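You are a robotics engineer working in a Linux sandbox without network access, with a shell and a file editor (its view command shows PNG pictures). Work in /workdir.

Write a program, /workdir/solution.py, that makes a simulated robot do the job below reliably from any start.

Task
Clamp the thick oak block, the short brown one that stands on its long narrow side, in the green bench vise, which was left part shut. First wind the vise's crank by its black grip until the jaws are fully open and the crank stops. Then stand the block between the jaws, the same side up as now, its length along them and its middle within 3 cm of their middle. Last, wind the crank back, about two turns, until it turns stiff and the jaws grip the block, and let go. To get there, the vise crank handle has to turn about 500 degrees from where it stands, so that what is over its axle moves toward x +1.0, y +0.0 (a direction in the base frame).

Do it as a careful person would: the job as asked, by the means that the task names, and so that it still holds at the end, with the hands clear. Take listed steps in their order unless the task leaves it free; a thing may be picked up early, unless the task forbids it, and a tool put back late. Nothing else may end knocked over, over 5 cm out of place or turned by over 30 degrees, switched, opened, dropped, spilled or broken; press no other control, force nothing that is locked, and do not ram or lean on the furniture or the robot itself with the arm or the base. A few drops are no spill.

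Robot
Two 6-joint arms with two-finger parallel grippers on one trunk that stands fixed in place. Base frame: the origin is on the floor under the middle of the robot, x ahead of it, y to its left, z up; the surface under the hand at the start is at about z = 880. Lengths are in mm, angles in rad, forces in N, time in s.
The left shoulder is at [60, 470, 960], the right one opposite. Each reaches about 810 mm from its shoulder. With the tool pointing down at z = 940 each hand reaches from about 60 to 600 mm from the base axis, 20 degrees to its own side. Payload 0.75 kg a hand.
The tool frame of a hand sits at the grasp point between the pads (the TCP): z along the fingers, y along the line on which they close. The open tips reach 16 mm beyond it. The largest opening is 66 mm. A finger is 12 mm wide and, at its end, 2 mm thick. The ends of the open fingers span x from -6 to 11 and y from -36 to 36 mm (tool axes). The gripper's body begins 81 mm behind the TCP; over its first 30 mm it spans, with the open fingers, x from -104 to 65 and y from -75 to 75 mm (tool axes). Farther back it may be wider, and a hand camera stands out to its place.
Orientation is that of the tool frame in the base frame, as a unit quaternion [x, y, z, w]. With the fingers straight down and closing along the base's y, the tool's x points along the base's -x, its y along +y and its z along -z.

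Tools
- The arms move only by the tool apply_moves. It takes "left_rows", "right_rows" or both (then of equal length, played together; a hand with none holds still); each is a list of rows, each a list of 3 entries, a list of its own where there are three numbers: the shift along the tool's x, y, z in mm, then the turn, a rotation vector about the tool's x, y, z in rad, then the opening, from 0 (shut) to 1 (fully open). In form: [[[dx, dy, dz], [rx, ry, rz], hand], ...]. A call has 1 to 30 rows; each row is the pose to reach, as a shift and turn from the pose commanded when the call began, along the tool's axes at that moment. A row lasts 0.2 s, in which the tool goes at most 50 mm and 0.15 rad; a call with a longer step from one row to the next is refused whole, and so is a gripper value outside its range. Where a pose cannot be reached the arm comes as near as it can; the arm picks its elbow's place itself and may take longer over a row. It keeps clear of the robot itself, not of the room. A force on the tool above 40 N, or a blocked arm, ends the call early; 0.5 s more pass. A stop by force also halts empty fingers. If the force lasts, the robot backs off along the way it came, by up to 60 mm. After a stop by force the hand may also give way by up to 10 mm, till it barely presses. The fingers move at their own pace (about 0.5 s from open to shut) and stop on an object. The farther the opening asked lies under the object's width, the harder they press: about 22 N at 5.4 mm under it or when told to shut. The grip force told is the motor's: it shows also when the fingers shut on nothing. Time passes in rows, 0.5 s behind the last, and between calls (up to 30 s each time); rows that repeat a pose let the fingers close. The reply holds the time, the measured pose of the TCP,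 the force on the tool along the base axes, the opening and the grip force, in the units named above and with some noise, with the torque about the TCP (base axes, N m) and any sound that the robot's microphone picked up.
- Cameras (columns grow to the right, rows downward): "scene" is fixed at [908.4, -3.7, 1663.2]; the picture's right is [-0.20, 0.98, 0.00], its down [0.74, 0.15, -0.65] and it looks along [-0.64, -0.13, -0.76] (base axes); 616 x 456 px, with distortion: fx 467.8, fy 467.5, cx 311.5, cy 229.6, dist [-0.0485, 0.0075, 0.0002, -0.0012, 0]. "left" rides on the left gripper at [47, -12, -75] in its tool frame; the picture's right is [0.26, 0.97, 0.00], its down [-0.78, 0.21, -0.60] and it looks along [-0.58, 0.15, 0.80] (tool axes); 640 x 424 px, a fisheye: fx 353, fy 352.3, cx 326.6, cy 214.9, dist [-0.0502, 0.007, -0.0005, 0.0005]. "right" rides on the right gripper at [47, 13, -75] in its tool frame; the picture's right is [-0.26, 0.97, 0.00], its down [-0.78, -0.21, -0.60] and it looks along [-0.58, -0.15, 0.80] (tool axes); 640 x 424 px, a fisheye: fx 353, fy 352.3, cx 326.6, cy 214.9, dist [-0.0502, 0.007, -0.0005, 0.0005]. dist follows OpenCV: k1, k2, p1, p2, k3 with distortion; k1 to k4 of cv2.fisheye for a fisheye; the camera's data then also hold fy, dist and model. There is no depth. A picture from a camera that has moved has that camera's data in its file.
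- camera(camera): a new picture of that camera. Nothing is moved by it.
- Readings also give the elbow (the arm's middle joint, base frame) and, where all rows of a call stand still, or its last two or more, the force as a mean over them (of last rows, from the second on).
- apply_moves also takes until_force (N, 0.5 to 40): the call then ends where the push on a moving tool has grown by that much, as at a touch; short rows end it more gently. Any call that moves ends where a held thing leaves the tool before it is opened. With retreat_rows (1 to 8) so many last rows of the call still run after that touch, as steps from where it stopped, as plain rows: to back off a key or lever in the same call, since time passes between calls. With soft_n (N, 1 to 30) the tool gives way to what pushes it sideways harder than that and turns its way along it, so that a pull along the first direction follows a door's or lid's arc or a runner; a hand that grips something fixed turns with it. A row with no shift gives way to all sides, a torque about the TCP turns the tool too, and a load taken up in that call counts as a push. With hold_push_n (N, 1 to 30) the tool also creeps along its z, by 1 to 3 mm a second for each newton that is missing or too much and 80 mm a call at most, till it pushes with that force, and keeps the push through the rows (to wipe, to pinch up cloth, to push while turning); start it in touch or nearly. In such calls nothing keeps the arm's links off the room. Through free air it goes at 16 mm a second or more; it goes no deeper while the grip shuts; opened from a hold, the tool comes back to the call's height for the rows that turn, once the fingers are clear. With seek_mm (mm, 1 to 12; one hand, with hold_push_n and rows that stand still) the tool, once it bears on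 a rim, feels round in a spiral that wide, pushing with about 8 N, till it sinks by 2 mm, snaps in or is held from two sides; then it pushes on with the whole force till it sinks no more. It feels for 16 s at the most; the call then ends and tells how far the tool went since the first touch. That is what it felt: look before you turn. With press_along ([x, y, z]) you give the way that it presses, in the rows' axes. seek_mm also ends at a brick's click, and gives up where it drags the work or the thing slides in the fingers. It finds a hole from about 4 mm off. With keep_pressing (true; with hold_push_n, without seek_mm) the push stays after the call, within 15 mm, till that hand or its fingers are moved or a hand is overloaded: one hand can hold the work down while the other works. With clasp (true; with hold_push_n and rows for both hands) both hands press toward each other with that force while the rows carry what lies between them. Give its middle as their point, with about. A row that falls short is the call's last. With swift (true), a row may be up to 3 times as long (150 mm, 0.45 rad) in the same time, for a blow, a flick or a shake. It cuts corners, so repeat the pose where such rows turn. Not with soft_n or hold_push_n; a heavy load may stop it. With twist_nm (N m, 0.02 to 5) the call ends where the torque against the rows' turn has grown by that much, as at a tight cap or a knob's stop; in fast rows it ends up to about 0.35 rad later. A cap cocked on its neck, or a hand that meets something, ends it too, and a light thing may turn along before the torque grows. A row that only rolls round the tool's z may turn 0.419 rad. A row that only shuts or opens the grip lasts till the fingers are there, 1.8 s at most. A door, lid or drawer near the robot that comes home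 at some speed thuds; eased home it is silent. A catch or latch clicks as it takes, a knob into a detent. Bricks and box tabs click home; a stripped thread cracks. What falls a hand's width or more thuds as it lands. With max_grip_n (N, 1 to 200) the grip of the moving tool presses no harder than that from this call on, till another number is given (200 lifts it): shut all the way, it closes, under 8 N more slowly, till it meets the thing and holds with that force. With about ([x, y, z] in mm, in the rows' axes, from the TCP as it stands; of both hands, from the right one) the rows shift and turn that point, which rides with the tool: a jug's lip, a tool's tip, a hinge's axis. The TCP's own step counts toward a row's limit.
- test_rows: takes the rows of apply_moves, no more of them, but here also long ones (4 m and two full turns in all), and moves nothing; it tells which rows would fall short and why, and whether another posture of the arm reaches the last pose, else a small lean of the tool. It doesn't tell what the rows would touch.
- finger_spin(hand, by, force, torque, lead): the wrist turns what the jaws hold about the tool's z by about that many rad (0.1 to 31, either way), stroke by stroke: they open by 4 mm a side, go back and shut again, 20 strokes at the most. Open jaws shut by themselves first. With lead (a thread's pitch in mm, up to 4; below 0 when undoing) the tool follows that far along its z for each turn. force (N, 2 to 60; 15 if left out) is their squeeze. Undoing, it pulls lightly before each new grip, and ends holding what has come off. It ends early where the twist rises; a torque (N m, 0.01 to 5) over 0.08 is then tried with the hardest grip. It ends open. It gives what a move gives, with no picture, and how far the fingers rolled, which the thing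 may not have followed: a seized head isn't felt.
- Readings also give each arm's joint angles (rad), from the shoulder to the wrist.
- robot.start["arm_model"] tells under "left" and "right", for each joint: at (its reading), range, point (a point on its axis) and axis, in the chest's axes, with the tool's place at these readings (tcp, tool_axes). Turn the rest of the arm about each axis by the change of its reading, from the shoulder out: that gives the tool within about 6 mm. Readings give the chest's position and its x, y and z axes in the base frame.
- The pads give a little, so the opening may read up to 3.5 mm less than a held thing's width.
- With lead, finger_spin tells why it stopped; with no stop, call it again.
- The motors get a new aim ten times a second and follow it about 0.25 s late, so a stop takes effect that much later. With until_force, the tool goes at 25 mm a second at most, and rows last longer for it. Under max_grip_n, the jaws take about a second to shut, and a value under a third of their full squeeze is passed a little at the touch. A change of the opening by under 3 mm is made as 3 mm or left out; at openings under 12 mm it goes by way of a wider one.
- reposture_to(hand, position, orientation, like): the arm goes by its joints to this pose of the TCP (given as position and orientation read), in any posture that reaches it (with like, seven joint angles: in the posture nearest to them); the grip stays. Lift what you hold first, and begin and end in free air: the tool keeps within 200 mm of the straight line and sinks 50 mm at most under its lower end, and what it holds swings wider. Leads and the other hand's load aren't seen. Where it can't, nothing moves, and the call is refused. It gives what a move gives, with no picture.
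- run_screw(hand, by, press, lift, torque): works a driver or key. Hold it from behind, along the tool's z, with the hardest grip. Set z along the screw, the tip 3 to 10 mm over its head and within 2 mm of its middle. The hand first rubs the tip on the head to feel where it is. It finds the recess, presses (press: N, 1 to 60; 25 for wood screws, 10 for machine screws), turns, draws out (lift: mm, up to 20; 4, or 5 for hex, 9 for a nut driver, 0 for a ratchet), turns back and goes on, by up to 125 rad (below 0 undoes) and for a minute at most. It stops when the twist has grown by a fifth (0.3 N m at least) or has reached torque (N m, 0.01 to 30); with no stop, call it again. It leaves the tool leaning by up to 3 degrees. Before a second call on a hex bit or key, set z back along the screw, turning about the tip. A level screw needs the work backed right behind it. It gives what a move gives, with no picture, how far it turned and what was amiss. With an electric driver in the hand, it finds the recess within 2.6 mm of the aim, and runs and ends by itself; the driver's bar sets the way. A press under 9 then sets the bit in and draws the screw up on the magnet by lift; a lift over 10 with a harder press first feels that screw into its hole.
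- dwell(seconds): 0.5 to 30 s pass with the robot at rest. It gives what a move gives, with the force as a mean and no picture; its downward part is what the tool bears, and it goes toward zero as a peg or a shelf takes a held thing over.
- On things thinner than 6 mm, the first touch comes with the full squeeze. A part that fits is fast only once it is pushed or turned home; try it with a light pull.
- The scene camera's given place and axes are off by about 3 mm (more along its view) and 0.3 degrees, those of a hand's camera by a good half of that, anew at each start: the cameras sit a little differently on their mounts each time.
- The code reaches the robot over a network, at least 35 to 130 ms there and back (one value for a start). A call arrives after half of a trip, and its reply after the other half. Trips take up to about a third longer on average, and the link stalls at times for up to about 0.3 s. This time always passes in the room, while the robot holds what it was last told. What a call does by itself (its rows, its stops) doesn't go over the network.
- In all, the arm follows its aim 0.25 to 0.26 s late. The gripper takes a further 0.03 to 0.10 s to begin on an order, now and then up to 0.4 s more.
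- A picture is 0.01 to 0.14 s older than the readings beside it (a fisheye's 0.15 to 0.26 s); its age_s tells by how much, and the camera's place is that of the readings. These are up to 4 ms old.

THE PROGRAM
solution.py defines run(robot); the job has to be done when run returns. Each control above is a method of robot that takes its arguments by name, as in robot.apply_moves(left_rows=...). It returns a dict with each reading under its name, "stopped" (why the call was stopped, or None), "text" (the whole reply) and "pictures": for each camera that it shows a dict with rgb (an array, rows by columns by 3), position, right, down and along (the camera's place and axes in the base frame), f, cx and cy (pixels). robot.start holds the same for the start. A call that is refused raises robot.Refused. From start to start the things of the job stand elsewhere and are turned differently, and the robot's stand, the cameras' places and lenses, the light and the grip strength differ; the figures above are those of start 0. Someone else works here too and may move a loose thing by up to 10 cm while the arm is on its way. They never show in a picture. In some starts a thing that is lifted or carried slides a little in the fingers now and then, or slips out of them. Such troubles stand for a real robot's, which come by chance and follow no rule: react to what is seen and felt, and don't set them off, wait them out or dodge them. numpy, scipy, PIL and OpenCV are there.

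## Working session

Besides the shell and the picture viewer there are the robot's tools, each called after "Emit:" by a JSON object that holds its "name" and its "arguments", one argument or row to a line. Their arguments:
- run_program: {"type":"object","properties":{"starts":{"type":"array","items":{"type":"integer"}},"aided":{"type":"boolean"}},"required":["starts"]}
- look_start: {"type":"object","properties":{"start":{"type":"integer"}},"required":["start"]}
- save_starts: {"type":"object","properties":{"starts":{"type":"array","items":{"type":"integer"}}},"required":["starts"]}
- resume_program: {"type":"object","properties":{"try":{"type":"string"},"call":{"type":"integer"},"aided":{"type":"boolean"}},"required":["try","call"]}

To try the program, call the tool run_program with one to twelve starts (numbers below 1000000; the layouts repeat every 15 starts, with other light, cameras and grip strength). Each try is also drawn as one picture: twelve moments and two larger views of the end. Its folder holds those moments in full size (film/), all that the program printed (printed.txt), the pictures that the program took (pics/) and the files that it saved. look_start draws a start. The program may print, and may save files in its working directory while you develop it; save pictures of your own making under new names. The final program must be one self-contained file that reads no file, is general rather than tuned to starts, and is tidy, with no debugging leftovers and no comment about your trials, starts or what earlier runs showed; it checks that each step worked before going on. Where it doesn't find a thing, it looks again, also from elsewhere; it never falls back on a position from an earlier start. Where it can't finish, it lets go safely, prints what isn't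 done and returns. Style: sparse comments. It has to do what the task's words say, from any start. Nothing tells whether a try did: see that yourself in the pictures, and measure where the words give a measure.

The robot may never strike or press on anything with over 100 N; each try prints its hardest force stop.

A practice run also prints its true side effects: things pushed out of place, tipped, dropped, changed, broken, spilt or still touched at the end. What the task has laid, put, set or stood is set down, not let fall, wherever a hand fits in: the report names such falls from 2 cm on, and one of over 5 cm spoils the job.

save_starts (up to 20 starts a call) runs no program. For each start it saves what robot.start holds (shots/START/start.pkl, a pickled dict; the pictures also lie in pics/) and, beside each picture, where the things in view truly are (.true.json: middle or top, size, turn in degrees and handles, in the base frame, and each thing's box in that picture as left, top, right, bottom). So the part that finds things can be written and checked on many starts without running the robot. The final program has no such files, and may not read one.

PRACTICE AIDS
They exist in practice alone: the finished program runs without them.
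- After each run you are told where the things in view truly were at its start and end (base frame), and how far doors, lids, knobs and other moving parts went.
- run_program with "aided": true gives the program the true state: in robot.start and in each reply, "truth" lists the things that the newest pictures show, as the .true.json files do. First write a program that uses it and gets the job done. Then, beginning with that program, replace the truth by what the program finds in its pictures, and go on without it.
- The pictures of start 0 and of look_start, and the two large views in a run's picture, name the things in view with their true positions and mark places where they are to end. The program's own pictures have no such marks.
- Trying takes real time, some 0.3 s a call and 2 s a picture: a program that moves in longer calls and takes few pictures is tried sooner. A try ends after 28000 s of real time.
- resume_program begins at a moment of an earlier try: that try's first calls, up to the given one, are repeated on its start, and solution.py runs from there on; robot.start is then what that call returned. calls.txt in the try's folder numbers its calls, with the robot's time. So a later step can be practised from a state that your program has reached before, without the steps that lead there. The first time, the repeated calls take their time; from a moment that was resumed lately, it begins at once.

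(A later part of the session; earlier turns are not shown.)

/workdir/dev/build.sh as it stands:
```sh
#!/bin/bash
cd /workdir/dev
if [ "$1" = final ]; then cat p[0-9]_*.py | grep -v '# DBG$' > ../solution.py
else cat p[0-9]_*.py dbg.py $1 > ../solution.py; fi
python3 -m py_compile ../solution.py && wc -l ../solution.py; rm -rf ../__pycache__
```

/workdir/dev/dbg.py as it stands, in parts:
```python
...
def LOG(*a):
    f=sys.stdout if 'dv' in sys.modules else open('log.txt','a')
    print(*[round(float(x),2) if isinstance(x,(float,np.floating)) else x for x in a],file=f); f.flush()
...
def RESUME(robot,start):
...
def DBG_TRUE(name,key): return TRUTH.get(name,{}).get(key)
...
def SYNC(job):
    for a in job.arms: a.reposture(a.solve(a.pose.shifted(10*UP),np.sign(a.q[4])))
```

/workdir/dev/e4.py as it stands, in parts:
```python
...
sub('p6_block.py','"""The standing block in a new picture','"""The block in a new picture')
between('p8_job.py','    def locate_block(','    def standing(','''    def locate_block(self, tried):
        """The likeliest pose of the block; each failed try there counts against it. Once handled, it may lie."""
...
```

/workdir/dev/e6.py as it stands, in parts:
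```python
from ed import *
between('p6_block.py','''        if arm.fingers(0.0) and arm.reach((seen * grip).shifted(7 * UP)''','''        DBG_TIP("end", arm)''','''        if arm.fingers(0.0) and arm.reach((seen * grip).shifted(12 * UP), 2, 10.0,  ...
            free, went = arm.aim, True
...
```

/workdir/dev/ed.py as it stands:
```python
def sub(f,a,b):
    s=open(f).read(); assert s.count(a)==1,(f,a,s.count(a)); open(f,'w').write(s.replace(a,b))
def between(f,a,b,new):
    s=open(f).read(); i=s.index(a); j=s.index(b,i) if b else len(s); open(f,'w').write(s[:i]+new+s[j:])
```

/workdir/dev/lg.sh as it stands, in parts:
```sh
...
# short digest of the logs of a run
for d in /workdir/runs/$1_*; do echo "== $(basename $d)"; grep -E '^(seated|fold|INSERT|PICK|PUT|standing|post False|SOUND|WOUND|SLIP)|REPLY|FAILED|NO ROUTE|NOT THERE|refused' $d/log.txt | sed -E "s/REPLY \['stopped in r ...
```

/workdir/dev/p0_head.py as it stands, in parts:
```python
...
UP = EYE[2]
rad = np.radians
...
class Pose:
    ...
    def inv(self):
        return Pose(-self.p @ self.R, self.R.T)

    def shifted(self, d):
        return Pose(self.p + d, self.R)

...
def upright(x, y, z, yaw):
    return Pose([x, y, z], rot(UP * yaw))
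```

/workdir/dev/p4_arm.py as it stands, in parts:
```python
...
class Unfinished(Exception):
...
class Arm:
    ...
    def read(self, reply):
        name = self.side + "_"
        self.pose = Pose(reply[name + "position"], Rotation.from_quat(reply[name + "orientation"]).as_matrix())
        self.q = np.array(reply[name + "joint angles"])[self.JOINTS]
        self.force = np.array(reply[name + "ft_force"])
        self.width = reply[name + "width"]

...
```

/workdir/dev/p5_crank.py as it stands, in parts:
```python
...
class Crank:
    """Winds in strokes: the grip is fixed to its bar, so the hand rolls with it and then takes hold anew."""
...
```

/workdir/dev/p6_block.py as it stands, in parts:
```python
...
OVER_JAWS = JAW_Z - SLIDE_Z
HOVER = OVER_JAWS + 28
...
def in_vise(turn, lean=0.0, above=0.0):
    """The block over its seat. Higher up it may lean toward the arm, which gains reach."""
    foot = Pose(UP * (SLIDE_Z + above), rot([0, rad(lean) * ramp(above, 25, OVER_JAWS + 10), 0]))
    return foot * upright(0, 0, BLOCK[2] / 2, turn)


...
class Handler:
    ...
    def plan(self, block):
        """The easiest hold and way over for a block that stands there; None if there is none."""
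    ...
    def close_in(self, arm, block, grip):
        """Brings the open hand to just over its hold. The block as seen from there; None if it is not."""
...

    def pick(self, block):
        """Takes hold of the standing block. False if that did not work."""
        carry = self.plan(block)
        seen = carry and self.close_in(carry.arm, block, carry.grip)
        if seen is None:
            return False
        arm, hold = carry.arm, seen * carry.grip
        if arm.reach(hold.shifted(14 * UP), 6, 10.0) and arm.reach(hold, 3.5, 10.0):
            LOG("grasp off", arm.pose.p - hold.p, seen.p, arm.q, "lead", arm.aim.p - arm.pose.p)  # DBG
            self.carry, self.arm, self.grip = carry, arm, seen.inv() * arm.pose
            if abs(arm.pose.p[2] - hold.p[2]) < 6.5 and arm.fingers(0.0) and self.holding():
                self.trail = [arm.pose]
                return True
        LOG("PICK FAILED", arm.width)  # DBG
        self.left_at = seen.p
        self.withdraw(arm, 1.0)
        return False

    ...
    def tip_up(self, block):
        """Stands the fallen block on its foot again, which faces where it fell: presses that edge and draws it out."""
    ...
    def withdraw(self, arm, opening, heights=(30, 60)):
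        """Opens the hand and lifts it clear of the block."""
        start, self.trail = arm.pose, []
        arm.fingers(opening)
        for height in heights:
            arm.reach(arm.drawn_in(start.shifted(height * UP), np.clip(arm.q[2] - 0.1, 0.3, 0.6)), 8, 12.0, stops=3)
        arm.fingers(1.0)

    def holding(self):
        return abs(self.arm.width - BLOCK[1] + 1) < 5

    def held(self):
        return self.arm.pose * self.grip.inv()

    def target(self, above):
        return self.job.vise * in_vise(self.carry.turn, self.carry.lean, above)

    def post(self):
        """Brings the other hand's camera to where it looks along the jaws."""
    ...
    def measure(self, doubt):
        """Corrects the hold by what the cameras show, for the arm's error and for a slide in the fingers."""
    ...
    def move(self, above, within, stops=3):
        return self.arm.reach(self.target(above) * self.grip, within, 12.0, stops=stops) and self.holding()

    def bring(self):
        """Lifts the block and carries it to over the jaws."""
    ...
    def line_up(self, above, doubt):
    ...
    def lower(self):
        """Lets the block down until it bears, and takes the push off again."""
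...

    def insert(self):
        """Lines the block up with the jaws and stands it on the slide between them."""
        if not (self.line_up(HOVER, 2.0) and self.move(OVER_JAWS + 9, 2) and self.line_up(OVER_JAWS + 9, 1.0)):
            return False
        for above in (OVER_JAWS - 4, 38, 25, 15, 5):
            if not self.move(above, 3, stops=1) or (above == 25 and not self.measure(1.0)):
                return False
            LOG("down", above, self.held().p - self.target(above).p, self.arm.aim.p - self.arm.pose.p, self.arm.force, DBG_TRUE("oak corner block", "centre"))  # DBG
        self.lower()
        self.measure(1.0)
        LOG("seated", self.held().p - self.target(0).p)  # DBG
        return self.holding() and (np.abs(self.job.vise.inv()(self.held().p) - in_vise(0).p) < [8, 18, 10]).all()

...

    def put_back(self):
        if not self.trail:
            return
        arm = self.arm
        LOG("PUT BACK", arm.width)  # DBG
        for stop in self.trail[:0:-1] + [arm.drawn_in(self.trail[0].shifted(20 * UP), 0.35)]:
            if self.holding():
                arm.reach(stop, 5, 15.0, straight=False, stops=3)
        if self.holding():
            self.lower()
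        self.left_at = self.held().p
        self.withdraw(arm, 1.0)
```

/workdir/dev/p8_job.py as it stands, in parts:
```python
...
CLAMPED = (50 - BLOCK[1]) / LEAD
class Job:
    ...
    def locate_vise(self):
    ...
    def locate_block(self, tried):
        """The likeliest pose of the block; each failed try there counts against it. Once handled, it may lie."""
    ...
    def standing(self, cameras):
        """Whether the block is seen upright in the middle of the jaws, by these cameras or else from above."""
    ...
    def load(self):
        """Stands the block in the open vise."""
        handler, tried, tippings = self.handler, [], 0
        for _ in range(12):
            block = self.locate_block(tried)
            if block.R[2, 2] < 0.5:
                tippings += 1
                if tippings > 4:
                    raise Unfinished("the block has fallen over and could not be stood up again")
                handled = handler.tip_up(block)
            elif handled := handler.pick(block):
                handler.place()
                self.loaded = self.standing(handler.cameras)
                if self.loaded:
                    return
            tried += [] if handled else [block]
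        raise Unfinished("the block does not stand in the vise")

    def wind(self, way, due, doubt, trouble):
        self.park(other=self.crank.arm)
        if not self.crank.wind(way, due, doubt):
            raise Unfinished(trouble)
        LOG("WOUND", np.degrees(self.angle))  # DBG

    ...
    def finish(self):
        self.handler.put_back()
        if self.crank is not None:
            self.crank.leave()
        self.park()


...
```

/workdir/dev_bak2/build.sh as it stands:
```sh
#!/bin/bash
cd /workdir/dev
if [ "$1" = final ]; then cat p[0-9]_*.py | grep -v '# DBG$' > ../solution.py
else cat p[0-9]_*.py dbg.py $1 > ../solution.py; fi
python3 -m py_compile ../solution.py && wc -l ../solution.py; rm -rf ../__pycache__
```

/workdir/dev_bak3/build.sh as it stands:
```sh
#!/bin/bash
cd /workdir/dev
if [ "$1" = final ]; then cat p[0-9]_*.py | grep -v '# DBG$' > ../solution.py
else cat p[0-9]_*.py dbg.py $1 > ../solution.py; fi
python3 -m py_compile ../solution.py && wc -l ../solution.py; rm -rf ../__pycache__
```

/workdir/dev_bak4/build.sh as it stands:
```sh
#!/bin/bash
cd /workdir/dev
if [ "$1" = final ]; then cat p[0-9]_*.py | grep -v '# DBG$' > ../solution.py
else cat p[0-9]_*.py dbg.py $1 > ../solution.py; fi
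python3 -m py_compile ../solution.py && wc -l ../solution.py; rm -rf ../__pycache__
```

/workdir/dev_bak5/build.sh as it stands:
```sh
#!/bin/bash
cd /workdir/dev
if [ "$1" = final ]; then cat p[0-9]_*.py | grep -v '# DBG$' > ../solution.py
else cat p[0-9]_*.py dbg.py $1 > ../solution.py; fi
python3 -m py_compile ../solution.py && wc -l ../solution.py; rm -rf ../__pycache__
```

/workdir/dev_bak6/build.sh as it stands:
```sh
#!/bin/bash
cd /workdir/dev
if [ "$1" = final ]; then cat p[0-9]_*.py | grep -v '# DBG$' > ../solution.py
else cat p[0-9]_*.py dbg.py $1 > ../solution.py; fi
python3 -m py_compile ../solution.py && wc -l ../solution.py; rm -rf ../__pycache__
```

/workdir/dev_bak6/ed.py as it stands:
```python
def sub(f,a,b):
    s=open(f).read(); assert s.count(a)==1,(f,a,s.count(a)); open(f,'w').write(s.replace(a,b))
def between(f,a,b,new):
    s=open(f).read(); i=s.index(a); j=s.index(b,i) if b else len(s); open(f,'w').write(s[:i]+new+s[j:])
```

View /workdir/runs/033_start69/film.png

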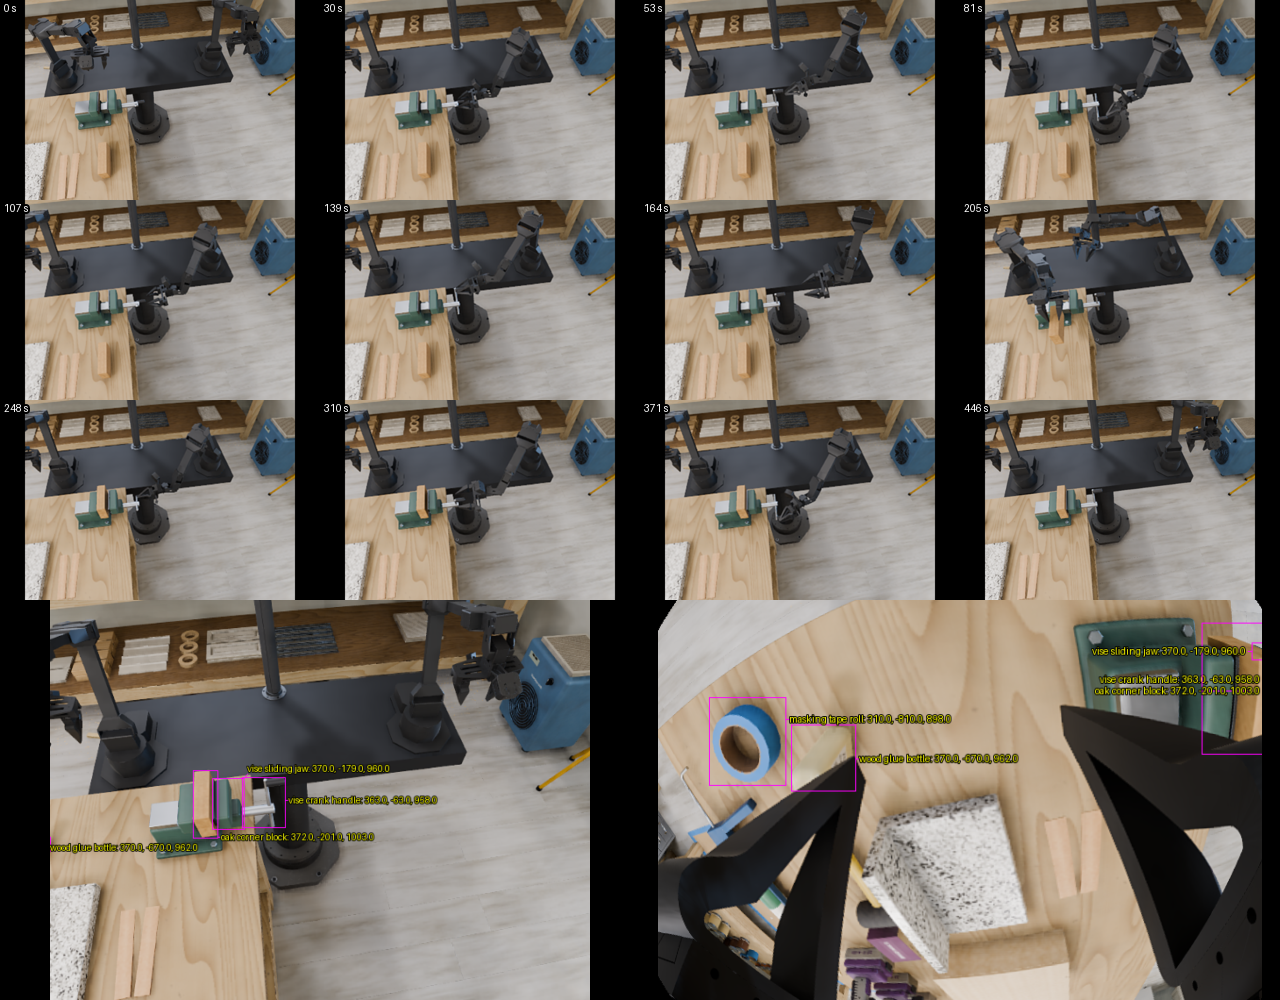

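```bash
cd /workdir/runs; python3 - <<'E'
import glob,re,numpy as np
np.set_printoptions(precision=0,suppress=True,linewidth=220)
def arr(s): return np.array([float(x) for x in s.split()])
for d in sorted(glob.glob('0*_start*')):
    if not (d[:3] in('012','013','014','015','016') or int(d[:3])>=29): continue
    try: L=open(d+'/log.txt').read().split('\n')
    except: continue
    out=[]; first=True
    for l in L:
        if l.startswith('grasp off'):
            m=re.findall(r'\[([^\]]*)\]',l); out.append('G%+.0f'%(arr(m[0])[2]+arr(m[1])[2]-922.5)); first=True
        elif l.startswith('  held') and ' scene ' not in l:
            mv=arr(re.findall(r'\[([^\]]*)\]',l)[-1]); r=arr(re.findall(r'\[([^\]]*)\]',l)[1])
            out.append('%+.0f'%mv[2]+('(%+.0f°)'%r[0] if first else '')); first=False
        elif 'left the tool' in l: out.append('LOST')
    print(d[9:],' '.join(out),end=' | ')
E
```

```text
1 G+4 +0(+1°) +0 -0 +0 +1 -0 -0 | 10 G-5 +10(-2°) -1 +0 -1 -0 +1 +0 | 11 G-1 +2(+3°) -0 -0 +0 +0 -0 +0 | 14 G-8 G-3 +8(-2°) -1 -1 +1 +0 +1 -1 +2 +0 +1 -1 +0 -1 -1 -0 | 3 G-2 +3(-0°) -0 -0 -0 +1 -1 +0 | 4 G-6 +6(-1°) -0 -0 +1 -0 -1 +0 -1 +2 -1 -1 -1 +2 -1 -3 G-2 +5(-1°) -0 -0 -0 +1 -1 -1 -0 +1 -0 -1 -0 +1 -1 -4 G-3 +6(+0°) +0 -0 +0 -0 -0 +0 -0 +2 -1 -1 +0 +2 -1 -2 G-2 +5(-1°) +0 -2 +2 -0 -1 +0 -0 +1 -1 -0 +1 -2 +2 -1 -1 G-1 +5(-1°) -0 -0 +1 -0 -0 -0 +1 -1 -1 +1 -0 +1 -0 -2 G-2 +6(-2°) -0 -1 +1 +0 -1 +0 -0 +2 -0 -1 +0 +1 -1 -2 G-1 +6(-0°) +0 -1 +1 +0 -1 -0 +2 -1 -1 +0 +1 +0 -2 G-4 +5(-0°) +0 -0 +0 +1 -0 -0 +1 +0 -1 +0 -0 +1 -1 -1 | 19 G-8 +10(-2°) -1 +1 -8 +0 -0 +1 -1 | 20 G-2 +3(-1°) -1 -2 -1 +1 -1 | 21 G-0 -2(-1°) -6 +1 -1 +0 -1 +0 +0 | 22 G-7 +5(-2°) -1 -1 -1 -0 -1 | 23 G-6 -1(-0°) +0 -4 +0 -0 +1 -1 | 24 G-5 +3(-0°) +0 -1 -1 -1 -1 | 26 G+3 +1(+5°) -2 -2 -1 -0 -0 | 27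 G+7 -5(+4°) -1 +1 -2 +0 -4 | 26 G+3 +0(+6°) -2 -1 -1 -0 +0 -0 | 41 G+1 +1(+1°) -0 -0 -1 -0 -0 -3 | 40 G-4 +7(-2°) -2 +2 -2 -0 | 42 G+12 -12(+1°) -0 +1 -4 -0 | 43 G+4 -1(-1°) +0 +0 -0 +0 | 44 G-8 LOST G-8 | 45 G-8 +7(-0°) -6 +0 -1 +1 -0 | 46 G-2 +1(+1°) -0 -1 +0 +0 | 47 G-5 +11(-1°) -1 -1 +1 -2 -1 | 48 G-3 LOST G-4 +4(-1°) -1 -0 -1 +1 | 49 G-4 +4(-1°) -1 -1 -2 +2 | 50 G-2 +0(+1°) +0 +2 -2 -0 | 51 G-1 -3(-2°) -0 -1 +0 +1 | 52 G-10 +8(-2°) -0 -0 -1 +1 | 53 G+2 -0(-0°) -0 +0 +1 -1 | 54 G+1 +5(-1°) -0 -1 -0 +0 | 55 G-9 +3(-4°) -0 -0 -1 -0 | 56 G+1 -0(+2°) +1 -1 +1 +0 | 57 G+4 -8(+2°) -0 +0 -0 -0 | 58 G+2 +3(+1°) -0 -1 -0 +0 | 59 G-9 +6(-2°) -0 -6 -1 +1 -2 | 60 G+0 +2(-0°) -1 -1 +0 +0 | 61 G+2 -2(+2°) -0 -1 -5 +0 | 63 G-4 -4(+3°) -0 -1 -0 +0 | 62 G-2 +6(-2°) -1 +1 -2 -0 | 65 G-2 +3(-0°) +0 +0 -0 -0 | 68 G-2 +1(-0°) -0 -0 -0 -2 | 78 G-1 +2(+1°) -1 -0 -0 -1 | 64 G-4 +6(-1°) -1 -0 -1 +1 | 66 G-5 +2(+2°) -1 +0 -1 +1 | 67 G-6 +2(-1°) -0 +0 -1 +0 | 69 G-2 -17(-1°) LOST | 70 G-9 +7(-2°) +0 +0 -2 -1 | 71 G+4 +2(+3°) -1 -0 +0 -0 | 72 G+3 LOST G-2 -2(+1°) +0 +1 -2 -0 | 73 G+4 +1(-0°) +0 +1 -1 +0 | 74 G-9 +6(-2°) -1 -2 -0 +1 | 75 G-2 +4(+2°) -1 -1 +0 -1 | 76 G+4 +1(+1°) -1 -1 -0 +0 | 77 G-8 +10(-3°) -1 +1 -2 -0 | 
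```

```bash
cd /workdir/runs; python3 - <<'E'
import numpy as np,pickle,glob
np.set_printoptions(precision=0,suppress=True,linewidth=200)
for d in ['033_start69','033_start70','033_start74']:
    R=pickle.load(open(d+'/rec.pkl','rb'))
    H=[(i,r) for i,r in enumerate(R) if 33<r['w']<41]
    t0=H[0][1]['clock']
    print(d,' '.join('%.0f:z%.0f'%(r['clock']-t0,r['pose'][0][2]) for i,r in H))
E
grep -n '' 033_start69/calls.txt | awk '$2>195 && $2<232' | tr '\n' ';' | sed 's/[0-9]*://g'
```

```text
033_start69 0:z957 7:z980 8:z989 11:z1123 14:z1129 15:z1123
033_start70 0:z948 5:z961 6:z971 8:z974 11:z1128 12:z1127 13:z1126 14:z1120 17:z1102 18:z1118 20:z1125 22:z1106 22:z1109 24:z1110 25:z1106 26:z1109 27:z1112 30:z1102 31:z1094 32:z1092 34:z1079 36:z1066 37:z1059 38:z1048 39:z1047 40:z1048 41:z1048 42:z1049 44:z1051 46:z1047 47:z1045 48:z1040 49:z1029 50:z1029 51:z1029 52:z1030 53:z1035 54:z1033 55:z1029 56:z1029 57:z1029 58:z1029 59:z1029 61:z1030
033_start74 0:z949 11:z997 12:z982 15:z1094 16:z1120 20:z1136 21:z1124 22:z1114 25:z1111 27:z1096 28:z1077 30:z1082 31:z1095 32:z1096 33:z1096 34:z1095 35:z1096 36:z1090 37:z1088 39:z1081 40:z1068 41:z1056 44:z1031 45:z1037 46:z1042 47:z1049 48:z1052 49:z1052 50:z1051 51:z1044 52:z1036 53:z1031 54:z1030 55:z1030 56:z1031
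110 199.2 s apply_moves;111 200.9 s apply_moves;112 201.8 s apply_moves;113 205.1 s apply_moves;114 208.0 s apply_moves;115 209.0 s apply_moves;116 209.1 s camera;117 209.9 s camera;118 212.1 s apply_moves;119 214.5 s apply_moves;120 216.1 s apply_moves;121 217.5 s apply_moves;122 218.8 s apply_moves;123 218.9 s camera;124 222.3 s apply_moves;125 224.7 s apply_moves;126 225.9 s reposture_to;127 228.2 s apply_moves;128 228.3 s camera;129 231.9 s apply_moves;
```

```bash
cd /workdir/dev; python3 - <<'E'
from ed import sub, between
between('p6_block.py','    def pick(self, block):','        arm, hold = carry.arm','''    def pick(self, block, carry):
        """Takes hold of the standing block. False if that did not work."""
        seen = carry and self.close_in(carry.arm, block, carry.grip)
        if seen is None:
            return False
''')
between('p6_block.py','    def insert(self):','        self.lower()\n        self.measure(1.0)','''    def insert(self):
        """Lines the block up with the jaws and brings it in between them."""
        return (self.line_up(HOVER, 2.0) and self.move(OVER_JAWS + 9, 2) and self.line_up(OVER_JAWS + 9, 1.0)
                and self.move(OVER_JAWS - 4, 3, stops=1) and self.move(38, 3, stops=1))

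    def set_down(self):
        """Stands the block on the slide between the jaws and lets go; keeps hold if it is not seated."""
        for above in (25, 15, 5):
            if not self.move(above, 3, stops=1) or (above == 25 and not self.measure(1.0)):
                return False
            LOG("down", above, self.held().p - self.target(above).p, self.arm.aim.p - self.arm.pose.p, self.arm.force, DBG_TRUE("oak corner block", "centre"))  # DBG
''')
between('p6_block.py','        return self.holding() and (np.abs(self.job.vise.inv()','    def put_back','''        if not self.holding() or (np.abs(self.job.vise.inv()(self.held().p) - in_vise(0).p) > [8, 18, 10]).any():
            return False
        self.left_at = self.held().p
        self.withdraw(self.arm, 0.8)
        return True

    def place(self):
        """Stands the held block in the vise and lets go. If that fails, it goes back on the bench."""
        self.post()
        if self.bring():
            for _ in range(3):
                if self.insert() and self.set_down():
                    return True
                LOG("INSERT FAILED", self.arm.width)  # DBG
                if not self.holding():
                    break
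                self.move(HOVER, 5)
        self.put_back()
        return False

    def reseat(self):
        """Takes a block that has fallen in between the jaws, lifts it a little and sets it down properly."""
        LOG("RESEAT")  # DBG
        if self.pick(self.target(0), self.carry._replace(grip=self.carry.grip.shifted(3 * UP))):
            self.grip = self.target(0).inv() * self.arm.pose
            self.post()
            if self.measure(1.5) and self.set_down():
                return True
            self.put_back()
        return False

''')
sub('p8_job.py','''            elif handled := handler.pick(block):
                handler.place()
                self.loaded = self.standing(handler.cameras)
                if self.loaded:
                    return
''','''            elif handled := handler.pick(block, handler.plan(block)):
                set_down = handler.place()
                for _ in range(3):
                    self.loaded = self.standing(handler.cameras)
                    if self.loaded and set_down:
                        return
                    set_down = self.loaded and handler.reseat()
''')
E
sed -n '/def load/,/def wind/p' p8_job.py
```

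```text
    def load(self):
        """Stands the block in the open vise."""
        handler, tried, tippings = self.handler, [], 0
        for _ in range(12):
            block = self.locate_block(tried)
            if block.R[2, 2] < 0.5:
                tippings += 1
                if tippings > 4:
                    raise Unfinished("the block has fallen over and could not be stood up again")
                handled = handler.tip_up(block)
            elif handled := handler.pick(block, handler.plan(block)):
                set_down = handler.place()
                for _ in range(3):
                    self.loaded = self.standing(handler.cameras)
                    if self.loaded and set_down:
                        return
                    set_down = self.loaded and handler.reseat()
            tried += [] if handled else [block]
        raise Unfinished("the block does not stand in the vise")

    def wind(self, way, due, doubt, trouble):
```

```bash
cd /workdir/dev; python3 - <<'E'
from ed import sub, between
between('p8_job.py','    def load(self):','    def wind(','''    def put_in(self):
        """Brings the held block into the vise. True once it is seen standing there."""
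        handler = self.handler
        set_down = handler.place()
        self.loaded = self.standing(handler.cameras)
        for _ in range(3):
            if self.loaded and not set_down:
                set_down = handler.reseat()
                self.loaded = self.standing(handler.cameras)
        if self.loaded and not set_down:
            print("Not done: the block fell in between the jaws and could not be set down anew")
        return self.loaded

    def load(self):
        """Stands the block in the open vise."""
        handler, tried, tippings = self.handler, [], 0
        for _ in range(12):
            block = self.locate_block(tried)
            if block.R[2, 2] < 0.5:
                tippings += 1
                if tippings > 4:
                    raise Unfinished("the block has fallen over and could not be stood up again")
                handled = handler.tip_up(block)
            elif (handled := handler.pick(block, handler.plan(block))) and self.put_in():
                return
            tried += [] if handled else [block]
        raise Unfinished("the block does not stand in the vise")

''')
E
./build.sh
```

```text
1579 ../solution.py
```

Emit:
{"name": "run_program", "arguments": {
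  "starts": [69]
}}

```text
start 69: the program ran to its end; ended at 476 s after 281 calls; force stops 1, the hardest at 40 N; side effects: none; picture: runs/034_start69/film.png
truly, at the start (base frame, mm): vise crank handle middle [358.0, -59.0, 925.0], turned to 500.0 degrees (shut 0.0, open 2880.0); oak corner block middle [638.0, -211.0, 922.0], turned 0.0 degrees; vise jaws top [370.0, -203.0, 960.0], turned 180.0 degrees; vise sliding jaw middle [370.0, -175.0, 960.0], slid to 8.3 (shut 0.0, open 48.0)
truly, at the end (base frame, mm): vise crank handle middle [364.0, -63.0, 958.0], turned to 739.7 degrees (shut 0.0, open 2880.0); oak corner block middle [370.0, -201.0, 1003.0], turned 0.0 degrees; wood glue bottle middle [370.0, -670.0, 962.0], turned 160.0 degrees; vise sliding jaw middle [370.0, -179.0, 960.0], slid to 12.3 (shut 0.0, open 48.0); masking tape roll middle [310.0, -810.0, 898.0], turned 0.0 degrees
truly, parts that move: vise crank handle turns from 0 (shut) to 2880 (open) degrees: 500 at the start, -0 to 739.7 on the way, 739.7 at the end; vise sliding jaw slides from 0 (shut) to 48 (open) mm: 8.3 at the start, 0 to 12.3 on the way, 12.3 at the end
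The block is clamped in the vise.
```

```bash
cd /workdir/runs; awk '/^plan/,/WOUND 7/' 034_start69/log.txt | grep -v -E '^    sent|^  (sight|take|ready|align)' | cut -c1-170 | sed -E "s/np.float64//g; s/true None( None)?//; s/ None$//" | head -50
```

```text
plan merit,side,tilt,turn,lean,share,ease,gap 0.77 right 35.0 -1.57 0 0.4 0.46 25 0.49
  block 9 right s 44.1 m 0.51 c 1.73 n 113 wood 1.00 [ 636.9 -211.6  918.5] [ 0.8  0.5 -0.5] 
  block 10 right s 28.9 m 0.47 c 0.55 n 82 wood 1.00 [ 635.6 -214.1  919.3] [ 0.8  0.3 -0.1] 
  reach off right [ 0.6  0.4 -4.7] lead [-1.2  0.4 22.3]
grasp off [ 0.6  0.4 -4.7] [ 635.6 -214.1  919.3] [ 0.5  0.7  1.1 -0.3  0.9  0.6] lead [-1.2  0.4 22.3]
post True [ 250.6    1.9 1085.9] [ 1.2  0.   1.7 -0.2  0.7  0.1]
carry [-0.4  0.   4.1] [-0.4 -0.6 38.2] [ 0.5  0.6  1.  -0.3  1.   0.6] [  5.1   2.5 -11.7] 37.7
carry [-1.7 -3.   4.1] [-4.3 -0.8 16.4] [ 0.6  0.3  1.1 -0.4  1.3  0.7] [17.4 12.   7.4] 37.7
carry [-1.6  1.6  0.5] [-1.4 -3.8 12.1] [ 1.  -0.1  1.6 -0.5  1.3  1. ] [11.9 13.4  2.4] 37.7
  held 11 left m 0.55 c 1.81 n 106 w 0.98 rel [  1.3   1.4 211. ] [-0.6 -1.5 -0.1]  sd [1.2 0.7 0.4] [0.3 1.4 0.6] moved [ 0.1 -0.8  5. ]
  held 12 scene m 0.57 c 1.48 n 37 w 1.00 rel [  2.5   2.  211.2] [-0.6 -0.6 -0.2]  sd [0.7 0.5 0.3] [0.3 0.9 0.5] moved [-0.6  1.2  0.3]
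over 83.0 [3.2 2.5 6.7]
  held 13 left m 0.56 c 1.82 n 105 w 0.98 rel [ -1.5  -0.9 204.5] [-0.3  0.1 -0.1]  sd [1.2 0.6 0.4] [0.3 1.1 0.6] moved [ 0.2 -1.5 -0.2]
  held 14 scene m 0.57 c 1.48 n 37 w 1.00 rel [ -0.1  -0.2 204.7] [-0.3  0.7 -0.2]  sd [0.7 0.5 0.3] [0.3 0.8 0.5] moved [-0.7  1.4  0.2]
over 83.0 [0.8 0.5 1.4]
  held 15 left m 0.57 c 1.69 n 104 w 1.00 rel [ -1.7  -1.  186.9] [0.2 0.2 0.3]  sd [1.2 0.7 0.4] [0.3 1.1 0.6] moved [ 1.3 -2.3 -0.4]
  held 16 scene m 0.56 c 1.50 n 33 w 1.00 rel [  0.2  -0.1 187.3] [0.2 1.  0.1]  sd [0.7 0.5 0.3] [0.3 0.8 0.5] moved [-1.   2.   0.4]
over 64.0 [1.  0.2 1.4]
  held 17 left m 0.49 c 1.80 n 83 w 0.97 rel [  0.6   0.1 145.9] [-0.7  0.5  0.3]  sd [1.5 0.8 0.4] [0.4 0.9 0.6] moved [-0.4 -0.1  0.4]
  held 18 scene m 0.62 c 1.27 n 25 w 1.00 rel [  1.4   0.4 146. ] [-0.6  0.5  0.2]  sd [1.  0.6 0.4] [0.4 0.8 0.6] moved [-0.3  0.8  0.1]
down 25 [-0.4  1.4 -1.5] [ 0.8  2.  -1.1] [2.5 1.9 4. ]
down 15 [-0.5  0.7  1.3] [ 1.3  1.3 -2.5] [-0.5  2.2  4.4]
down 5 [ 0.  -0.8  0.7] [ 1.2  2.  -3.2] [ 1.3 -0.1  4. ]
lower [ 0.1 -0.3  1.8] [ 1.1  1.5 -4.3] [0.2 1.1 7.4]
lower [1.8 0.5 1.1] [-0.2  0.7 -8.6] [-0.2  3.4 13.7]
lower [3.2 1.2 0.4] [ -1.3   0.1 -12.9] [-0.1  6.7 19.5]
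  held 19 left m 0.50 c 1.82 n 71 w 0.79 rel [ -0.5  -0.2 122.9] [0.2 0.7 0.1]  sd [1.6 0.8 0.6] [0.4 1.  0.7] moved [-0.4 -0.8 -0.2]
  held 20 scene m 0.61 c 1.57 n 26 w 0.90 rel [  0.1   0.  123.1] [0.2 0.6 0.1]  sd [0.9 0.6 0.5] [0.4 0.9 0.6] moved [-0.2  0.7  0.1]
seated [-0.   0.1  0.6]
standing left 0.46 107 [-0.   0.9  0.3]
reposture [ 0.9  0.1  1.8 -0.8 -0.2  0.8] [ 0.9  0.1  1.8 -0.8 -0.2  0.8]
left REPLY ['stopped in row 5 (left hand): the force on the tool passed its limit at 40 N (the readings are from after the stop); the commanded pose is now the measured o
WOUND 739.92
```

Emit:
{"name": "save_starts", "arguments": {
  "starts": [69]
}}

```text
shots/69: start.pkl, pics/000_scene.true.json, pics/000_right.true.json, pics/000_left.true.json
```

```bash
cd /workdir/dev; cat > x10.py <<'E'
def run(robot):
    job = RESUME(robot, 69); SYNC(job)
    job.locate_vise(); job.angle = 0.0
    job.crank = Crank(job)
    h = job.handler
    h.carry = h.plan(upright(638, -211, 922.5, 0)); h.arm = h.carry.arm; h.left_at = job.vise.p
    h.place = lambda: False
    print(job.put_in())
    job.wind(1, CLAMPED + rad(10), rad(25), "not stiff")
    job.finish()
E
./build.sh x10.py
```

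```text
1589 ../solution.py
```

Emit:
{"name": "resume_program", "arguments": {
  "try": "033_start69",
  "call": 122
}}

```text
start 69: the program ran to its end; ended at 510 s after 173 calls; force stops 2, the hardest at 40 N; side effects: vise block was dropped, not set down; oak corner block was let fall 6 cm into its place; picture: runs/036_start69/film.png
truly, at the start (base frame, mm): vise crank handle middle [358.0, -59.0, 925.0], turned to 500.0 degrees (shut 0.0, open 2880.0); oak corner block middle [638.0, -211.0, 922.0], turned 0.0 degrees; vise jaws top [370.0, -203.0, 960.0], turned 180.0 degrees; vise sliding jaw middle [370.0, -175.0, 960.0], slid to 8.3 (shut 0.0, open 48.0)
truly, at the end (base frame, mm): vise crank handle middle [363.0, -63.0, 958.0], turned to 740.4 degrees (shut 0.0, open 2880.0); oak corner block middle [370.0, -201.0, 1003.0], turned 0.0 degrees; wood glue bottle middle [370.0, -670.0, 962.0], turned 160.0 degrees; vise sliding jaw middle [370.0, -179.0, 960.0], slid to 12.3 (shut 0.0, open 48.0); masking tape roll middle [310.0, -810.0, 898.0], turned 0.0 degrees
truly, parts that move: vise crank handle turns from 0 (shut) to 2880 (open) degrees: 500 at the start, -0 to 740.4 on the way, 740.4 at the end; vise sliding jaw slides from 0 (shut) to 48 (open) mm: 8.3 at the start, 0 to 12.3 on the way, 12.3 at the end
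True
```

```bash
cd /workdir/runs; d=$(ls -d 0*_start69* | tail -1); echo $d; cat $d/log.txt | grep -v -E '^    sent|^  (sight|take|ready|align)' | cut -c1-170 | sed -E "s/np.float64//g; s/true None( None)?//; s/ None$//" | head -50
```

```text
036_start69
reposture [ 1.6  0.4  1.  -0.7  1.3  0.9] [ 1.6  0.5  1.1 -0.7  1.3  0.9]
reposture [ 1.  -0.   1.2 -0.5  1.6  0.9] [ 1.  -0.   1.2 -0.5  1.6  0.9]
vise scene (array([ 364.6, -196.3,  879.5]), (90.13610907105033), (51.78129658439479), (0.43028771563578655), 167)
crank arm left {1: (4.21128233863982), -1: (4.412296321750575)}
plan merit,side,tilt,turn,lean,share,ease,gap 0.77 right 35.0 -1.57 0 0.4 0.43 25 0.48
standing scene 0.66 42 [-2.7  2.8  0. ]
RESEAT
  block 2 right s 72.9 m 0.55 c 2.11 n 170 wood 1.00 [ 367.5 -201.5  995.9] [ 0.2  1.1 -0.2] 
  block 3 right s 30.1 m 0.49 c 0.60 n 82 wood 1.00 [ 370.5 -202.4  997.4] [-0.6  1.1 -0.3] 
grasp off [ 0.5 -0.8 -1.1] [ 370.5 -202.4  997.4] [ 0.9 -0.1  1.8 -0.6  1.1  1.1] lead [0.3 0.5 1.1]
post True [ 166.7  -79.7 1080.6] [ 1.6  0.4  1.1 -0.7  1.3  0.9]
  held 4 left m 0.65 c 1.72 n 57 w 0.90 rel [ -7.1  -3.7 123.3] [-0.4  0.8  0.2]  sd [1.4 2.2 2.3] [2.1 1.4 0.5] moved [ 3.7 -7.1  0.8]
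  held 5 scene m 0.59 c 1.50 n 25 w 1.00 rel [ -6.2  -2.4 123.7] [-0.   0.7  0.2]  sd [0.7 1.2 1.2] [1.4 1.  0.4] moved [-1.2  0.9  0.4]
  held 6 left m 0.55 c 1.84 n 73 w 1.00 rel [ -0.7  -1.3 144.9] [-1.3  0.3 -0.1]  sd [1.  1.7 1.7] [1.3 0.9 0.4] moved [ 1.1 -1.5 -3.8]
  held 7 scene m 0.59 c 1.57 n 24 w 1.00 rel [  0.   -0.4 145.1] [-1.2  0.4 -0. ]  sd [0.6 1.1 1.1] [1.  0.8 0.4] moved [-0.9  0.7  0.2]
down 25 [ 0.4  0.  -2.4] [ 0.5 -1.  25.7] [  0.6   2.4 -11.8]
down 15 [-0.4 -1.9  1.8] [ 0.4 -0.5 10.2] [4.4 6.8 3.2]
down 5 [-0.9  0.4 -2.2] [ 2.9  2.  11.1] [ -6.8 -10.6 -11. ]
lower [-0.2  1.4  3.3] [2.3 1.2 5.6] [-2.  -1.8  0. ]
lower [0.9 2.3 1.3] [1.4 0.4 2.5] [0.9 3.1 7.9]
lower [2.4 2.9 1. ] [ 0.4 -0.2 -2.2] [ 1.1  7.3 14.7]
lower [3.8 3.4 0.5] [-0.6 -0.5 -6.8] [ 1.3  7.6 19.2]
lower [5.2 3.5 0.5] [ -1.7  -0.4 -11.8] [ 0.9  6.5 23.4]
  held 8 left m 0.62 c 1.75 n 59 w 0.93 rel [  1.5  -2.1 123.2] [-0.3  0.7  0. ]  sd [1.2 1.9 1.9] [1.4 1.  0.5] moved [ 0.7 -1.2  0.3]
  held 9 scene m 0.60 c 1.54 n 24 w 1.00 rel [  2.6  -0.8 123.7] [-0.1  0.7  0.1]  sd [0.6 1.1 1.2] [1.1 0.8 0.4] moved [-1.3  1.   0.5]
seated [0.8 2.6 1.2]
standing left 0.53 97 [-2.9 -1.  -0.9]
reposture [ 0.9  0.3  1.5 -1.2 -0.2  1.5] [ 0.9  0.3  1.5 -1.2 -0.2  1.5]
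left REPLY ['stopped in row 5 (left hand): the force on the tool passed its limit at 40 N (the readings are from after the stop); the commanded pose is now the measured o
WOUND 740.57
reposture [ 0.4 -0.2  1.9 -1.   0.2  0.6] [ 0.4 -0.1  1.9 -1.   0.2  0.6]
```

```bash
cd /workdir/dev; sed -n '104,119p' ../runs/033_start69/calls.txt | tr '\n' ';'; cat > x11.py <<'E'
def run(robot):
    for i in range(4):
        r = robot.camera(camera="scene")
        b = next(t for t in r["truth"] if t["name"] == "oak corner block")
        print(r["clock"], "hand", np.array(r["right_position"]), "block-hand", np.array(b["centre"]) - r["right_position"], b.get("tilt"), r["right_width"], r["right_grasp_force"])
        robot.dwell(seconds=2)
E
./build.sh x11.py
```

```text
104 188.4 s apply_moves;105 189.3 s apply_moves;106 189.4 s camera;107 191.2 s apply_moves;108 192.4 s apply_moves;109 193.9 s apply_moves;110 199.2 s apply_moves;111 200.9 s apply_moves;112 201.8 s apply_moves;113 205.1 s apply_moves;114 208.0 s apply_moves;115 209.0 s apply_moves;116 209.1 s camera;117 209.9 s camera;118 212.1 s apply_moves;119 214.5 s apply_moves;1585 ../solution.py
```

Emit:
{"name": "resume_program", "arguments": {
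  "try": "033_start69",
  "call": 111,
  "aided": true
}}

```text
start 69: the program crashed; ended at 201 s after 1 calls; force stops 1, the hardest at 40 N; side effects: vise block is still touched; picture: runs/037_start69/film.png
truly, at the start (base frame, mm): vise crank handle middle [358.0, -59.0, 925.0], turned to 500.0 degrees (shut 0.0, open 2880.0); oak corner block middle [638.0, -211.0, 922.0], turned 0.0 degrees; vise jaws top [370.0, -203.0, 960.0], turned 180.0 degrees; vise sliding jaw middle [370.0, -175.0, 960.0], slid to 8.3 (shut 0.0, open 48.0)
truly, at the end (base frame, mm): vise crank handle middle [370.0, -51.0, 959.0], turned to 0.0 degrees (shut 0.0, open 2880.0); oak corner block middle [633.0, -216.0, 925.0], turned 0.0 degrees; vise jaws top [370.0, -195.0, 960.0], turned 180.0 degrees; cedar shim middle [670.0, -360.0, 883.0], turned -2.0 degrees; cedar shim middle [670.0, -410.0, 883.0], turned 3.0 degrees; vise sliding jaw middle [370.0, -167.0, 960.0], slid to 0.0 (shut 0.0, open 48.0); countertop sample middle [650.0, -580.0, 940.0], turned 180.0 degrees
truly, parts that move: vise crank handle turns from 0 (shut) to 2880 (open) degrees: 500 at the start, -0 to 500 on the way, 0 at the end; vise sliding jaw slides from 0 (shut) to 48 (open) mm: 8.3 at the start, 0 to 8.3 on the way, 0 at the end
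Traceback (most recent call last):
  File "solution.py", line 1584, in run
    print(r["clock"], "hand", np.array(r["right_position"]), "block-hand", np.array(b["centre"]) - r["right_position"], b.get("tilt"), r["right_width"], r["right_grasp_force"])
          ~^^^^^^^^^
KeyError: 'clock'
```

Emit:
{"name": "resume_program", "arguments": {
  "try": "033_start69",
  "call": 112,
  "aided": true
}}

```text
start 69: the program crashed; ended at 202 s after 1 calls; force stops 0; side effects: vise block is still touched; picture: runs/038_start69/film.png
truly, at the start (base frame, mm): vise crank handle middle [358.0, -59.0, 925.0], turned to 500.0 degrees (shut 0.0, open 2880.0); oak corner block middle [638.0, -211.0, 922.0], turned 0.0 degrees; vise jaws top [370.0, -203.0, 960.0], turned 180.0 degrees; vise sliding jaw middle [370.0, -175.0, 960.0], slid to 8.3 (shut 0.0, open 48.0)
truly, at the end (base frame, mm): vise crank handle middle [370.0, -51.0, 959.0], turned to 0.0 degrees (shut 0.0, open 2880.0); oak corner block middle [638.0, -214.0, 934.0], turned 0.0 degrees; vise jaws top [370.0, -195.0, 960.0], turned 180.0 degrees; cedar shim middle [670.0, -360.0, 883.0], turned -2.0 degrees; cedar shim middle [670.0, -410.0, 883.0], turned 3.0 degrees; vise sliding jaw middle [370.0, -167.0, 960.0], slid to 0.0 (shut 0.0, open 48.0); countertop sample middle [650.0, -580.0, 940.0], turned 180.0 degrees
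truly, parts that move: vise crank handle turns from 0 (shut) to 2880 (open) degrees: 500 at the start, 0 to 500 on the way, 0 at the end; vise sliding jaw slides from 0 (shut) to 48 (open) mm: 8.3 at the start, 0 to 8.3 on the way, 0 at the end
Traceback (most recent call last):
  File "solution.py", line 1584, in run
    print(r["clock"], "hand", np.array(r["right_position"]), "block-hand", np.array(b["centre"]) - r["right_position"], b.get("tilt"), r["right_width"], r["right_grasp_force"])
          ~^^^^^^^^^
KeyError: 'clock'
```

Emit:
{"name": "resume_program", "arguments": {
  "try": "033_start69",
  "call": 113,
  "aided": true
}}

```text
start 69: the program crashed; ended at 205 s after 1 calls; force stops 0; side effects: vise block is still touched; picture: runs/039_start69/film.png
truly, at the start (base frame, mm): vise crank handle middle [358.0, -59.0, 925.0], turned to 500.0 degrees (shut 0.0, open 2880.0); oak corner block middle [638.0, -211.0, 922.0], turned 0.0 degrees; vise jaws top [370.0, -203.0, 960.0], turned 180.0 degrees; vise sliding jaw middle [370.0, -175.0, 960.0], slid to 8.3 (shut 0.0, open 48.0)
truly, at the end (base frame, mm): vise crank handle middle [370.0, -51.0, 959.0], turned to 0.0 degrees (shut 0.0, open 2880.0); oak corner block middle [532.0, -207.0, 1068.0], turned 0.0 degrees; vise jaws top [370.0, -195.0, 960.0], turned 180.0 degrees; vise sliding jaw middle [370.0, -167.0, 960.0], slid to 0.0 (shut 0.0, open 48.0); cedar shim middle [670.0, -360.0, 883.0], turned -2.0 degrees; cedar shim middle [670.0, -410.0, 883.0], turned 3.0 degrees
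truly, parts that move: vise crank handle turns from 0 (shut) to 2880 (open) degrees: 500 at the start, 0 to 500 on the way, 0 at the end; vise sliding jaw slides from 0 (shut) to 48 (open) mm: 8.3 at the start, 0 to 8.3 on the way, 0 at the end
Traceback (most recent call last):
  File "solution.py", line 1584, in run
    print(r["clock"], "hand", np.array(r["right_position"]), "block-hand", np.array(b["centre"]) - r["right_position"], b.get("tilt"), r["right_width"], r["right_grasp_force"])
          ~^^^^^^^^^
KeyError: 'clock'
```

Emit:
{"name": "resume_program", "arguments": {
  "try": "033_start69",
  "call": 115,
  "aided": true
}}

```text
start 69: the program crashed; ended at 209 s after 1 calls; force stops 0; side effects: vise block tipped; vise block was dropped, not set down; oak corner block was let fall 9 cm into its place; picture: runs/040_start69/film.png
truly, at the start (base frame, mm): vise crank handle middle [358.0, -59.0, 925.0], turned to 500.0 degrees (shut 0.0, open 2880.0); oak corner block middle [638.0, -211.0, 922.0], turned 0.0 degrees; vise jaws top [370.0, -203.0, 960.0], turned 180.0 degrees; vise sliding jaw middle [370.0, -175.0, 960.0], slid to 8.3 (shut 0.0, open 48.0)
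truly, at the end (base frame, mm): vise crank handle middle [370.0, -51.0, 959.0], turned to 0.0 degrees (shut 0.0, open 2880.0); oak corner block middle [566.0, -147.0, 899.0], turned 25.0 degrees; vise jaws top [370.0, -195.0, 960.0], turned 180.0 degrees; vise sliding jaw middle [370.0, -167.0, 960.0], slid to 0.0 (shut 0.0, open 48.0); cedar shim middle [670.0, -360.0, 883.0], turned -2.0 degrees; cedar shim middle [670.0, -410.0, 883.0], turned 3.0 degrees
truly, parts that move: vise crank handle turns from 0 (shut) to 2880 (open) degrees: 500 at the start, 0 to 500 on the way, 0 at the end; vise sliding jaw slides from 0 (shut) to 48 (open) mm: 8.3 at the start, 0 to 8.3 on the way, 0 at the end
Traceback (most recent call last):
  File "solution.py", line 1584, in run
    print(r["clock"], "hand", np.array(r["right_position"]), "block-hand", np.array(b["centre"]) - r["right_position"], b.get("tilt"), r["right_width"], r["right_grasp_force"])
          ~^^^^^^^^^
KeyError: 'clock'
```

```bash
cd /workdir/dev; cat > x11.py <<'E'
def run(robot):
    out = {"start": {k: v for k, v in robot.start.items()}}
    for cam in ("left", "right", "scene"):
        out[cam] = robot.camera(camera=cam)
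    pickle.dump(out, open("hold.pkl", "wb"))
E
./build.sh x11.py; cd ../runs; python3 - <<'E'
import numpy as np,pickle
for d in ['033_start70','033_start74']:
    R=pickle.load(open(d+'/rec.pkl','rb'))
    H=[r for r in R if 33<r['w']<41][:6]
    C=[l.split() for l in open(d+'/calls.txt')]
    print(d,[(next(c[0] for c in C if abs(float(c[1])-r['clock'])<0.25),round(r['pose'][0][2])) for r in H])
E
```

```text
1584 ../solution.py
033_start70 [('98', 948), ('100', 961), ('101', 971), ('102', 974), ('103', 1128), ('104', 1127)]
033_start74 [('103', 949), ('105', 997), ('106', 982), ('107', 1094), ('108', 1120), ('109', 1136)]
```

Emit:
{"name": "resume_program", "arguments": {
  "try": "033_start69",
  "call": 112,
  "aided": true
}}

```text
start 69: the program ran to its end; ended at 202 s after 3 calls; force stops 0; side effects: vise block is still touched; picture: runs/041_start69/film.png
truly, at the start (base frame, mm): vise crank handle middle [358.0, -59.0, 925.0], turned to 500.0 degrees (shut 0.0, open 2880.0); oak corner block middle [638.0, -211.0, 922.0], turned 0.0 degrees; vise jaws top [370.0, -203.0, 960.0], turned 180.0 degrees; vise sliding jaw middle [370.0, -175.0, 960.0], slid to 8.3 (shut 0.0, open 48.0)
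truly, at the end (base frame, mm): vise crank handle middle [370.0, -51.0, 959.0], turned to 0.0 degrees (shut 0.0, open 2880.0); oak corner block middle [638.0, -214.0, 935.0], turned 0.0 degrees; vise jaws top [370.0, -195.0, 960.0], turned 180.0 degrees; cedar shim middle [670.0, -360.0, 883.0], turned -2.0 degrees; cedar shim middle [670.0, -410.0, 883.0], turned 3.0 degrees; vise sliding jaw middle [370.0, -167.0, 960.0], slid to 0.0 (shut 0.0, open 48.0); countertop sample middle [650.0, -580.0, 940.0], turned 180.0 degrees
truly, parts that move: vise crank handle turns from 0 (shut) to 2880 (open) degrees: 500 at the start, 0 to 500 on the way, 0 at the end; vise sliding jaw slides from 0 (shut) to 48 (open) mm: 8.3 at the start, 0 to 8.3 on the way, 0 at the end
```

Emit:
{"name": "resume_program", "arguments": {
  "try": "033_start69",
  "call": 110,
  "aided": true
}}

```text
start 69: the program ran to its end; ended at 199 s after 3 calls; force stops 1, the hardest at 40 N; side effects: vise block is still touched; picture: runs/042_start69/film.png
truly, at the start (base frame, mm): vise crank handle middle [358.0, -59.0, 925.0], turned to 500.0 degrees (shut 0.0, open 2880.0); oak corner block middle [638.0, -211.0, 922.0], turned 0.0 degrees; vise jaws top [370.0, -203.0, 960.0], turned 180.0 degrees; vise sliding jaw middle [370.0, -175.0, 960.0], slid to 8.3 (shut 0.0, open 48.0)
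truly, at the end (base frame, mm): vise crank handle middle [370.0, -51.0, 959.0], turned to 0.0 degrees (shut 0.0, open 2880.0); oak corner block middle [637.0, -213.0, 923.0], turned 0.0 degrees; vise jaws top [370.0, -195.0, 960.0], turned 180.0 degrees; cedar shim middle [670.0, -360.0, 883.0], turned -2.0 degrees; cedar shim middle [670.0, -410.0, 883.0], turned 3.0 degrees; vise sliding jaw middle [370.0, -167.0, 960.0], slid to 0.0 (shut 0.0, open 48.0); countertop sample middle [650.0, -580.0, 940.0], turned 180.0 degrees
truly, parts that move: vise crank handle turns from 0 (shut) to 2880 (open) degrees: 500 at the start, -0 to 500 on the way, 0 at the end; vise sliding jaw slides from 0 (shut) to 48 (open) mm: 8.3 at the start, 0 to 8.3 on the way, 0 at the end
```

```bash
cd /workdir/dev; python3 - <<'E'
import pickle,cv2,numpy as np
ims=[]
for d in ('042','041'):
    H=pickle.load(open(f'../runs/{d}_start69/hold.pkl','rb'))
    ims.append(cv2.cvtColor(H['right']['pictures']['right']['rgb'],cv2.COLOR_RGB2BGR)); print(H['start'].keys() if d=='042' else '', H['right'].keys(), H['start']['right_position'],H['start']['right_width'])
cv2.imwrite('/workdir/pics/m.png',np.hstack(ims))
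E
```

```text
dict_keys(['stopped', 'text', 'clock', 'left_position', 'left_orientation', 'left_ft_force', 'left_torque', 'left_width', 'left_grasp_force', 'left_joint angles', 'left_elbow', 'right_position', 'right_orientation', 'right_ft_force', 'right_torque', 'right_width', 'right_grasp_force', 'right_joint angles', 'right_elbow', "left joints allow a turn about the tool's z of", 'chest position', 'chest axes', 'stops so far', 'truth', 'pictures', 'arm_model']) dict_keys(['stopped', 'text', 'taken', 'truth', 'pictures']) [636.2, -216.4, 956.6] 37.7
 dict_keys(['stopped', 'text', 'taken', 'truth', 'pictures']) [637.3, -216.3, 989.3] 37.7
```

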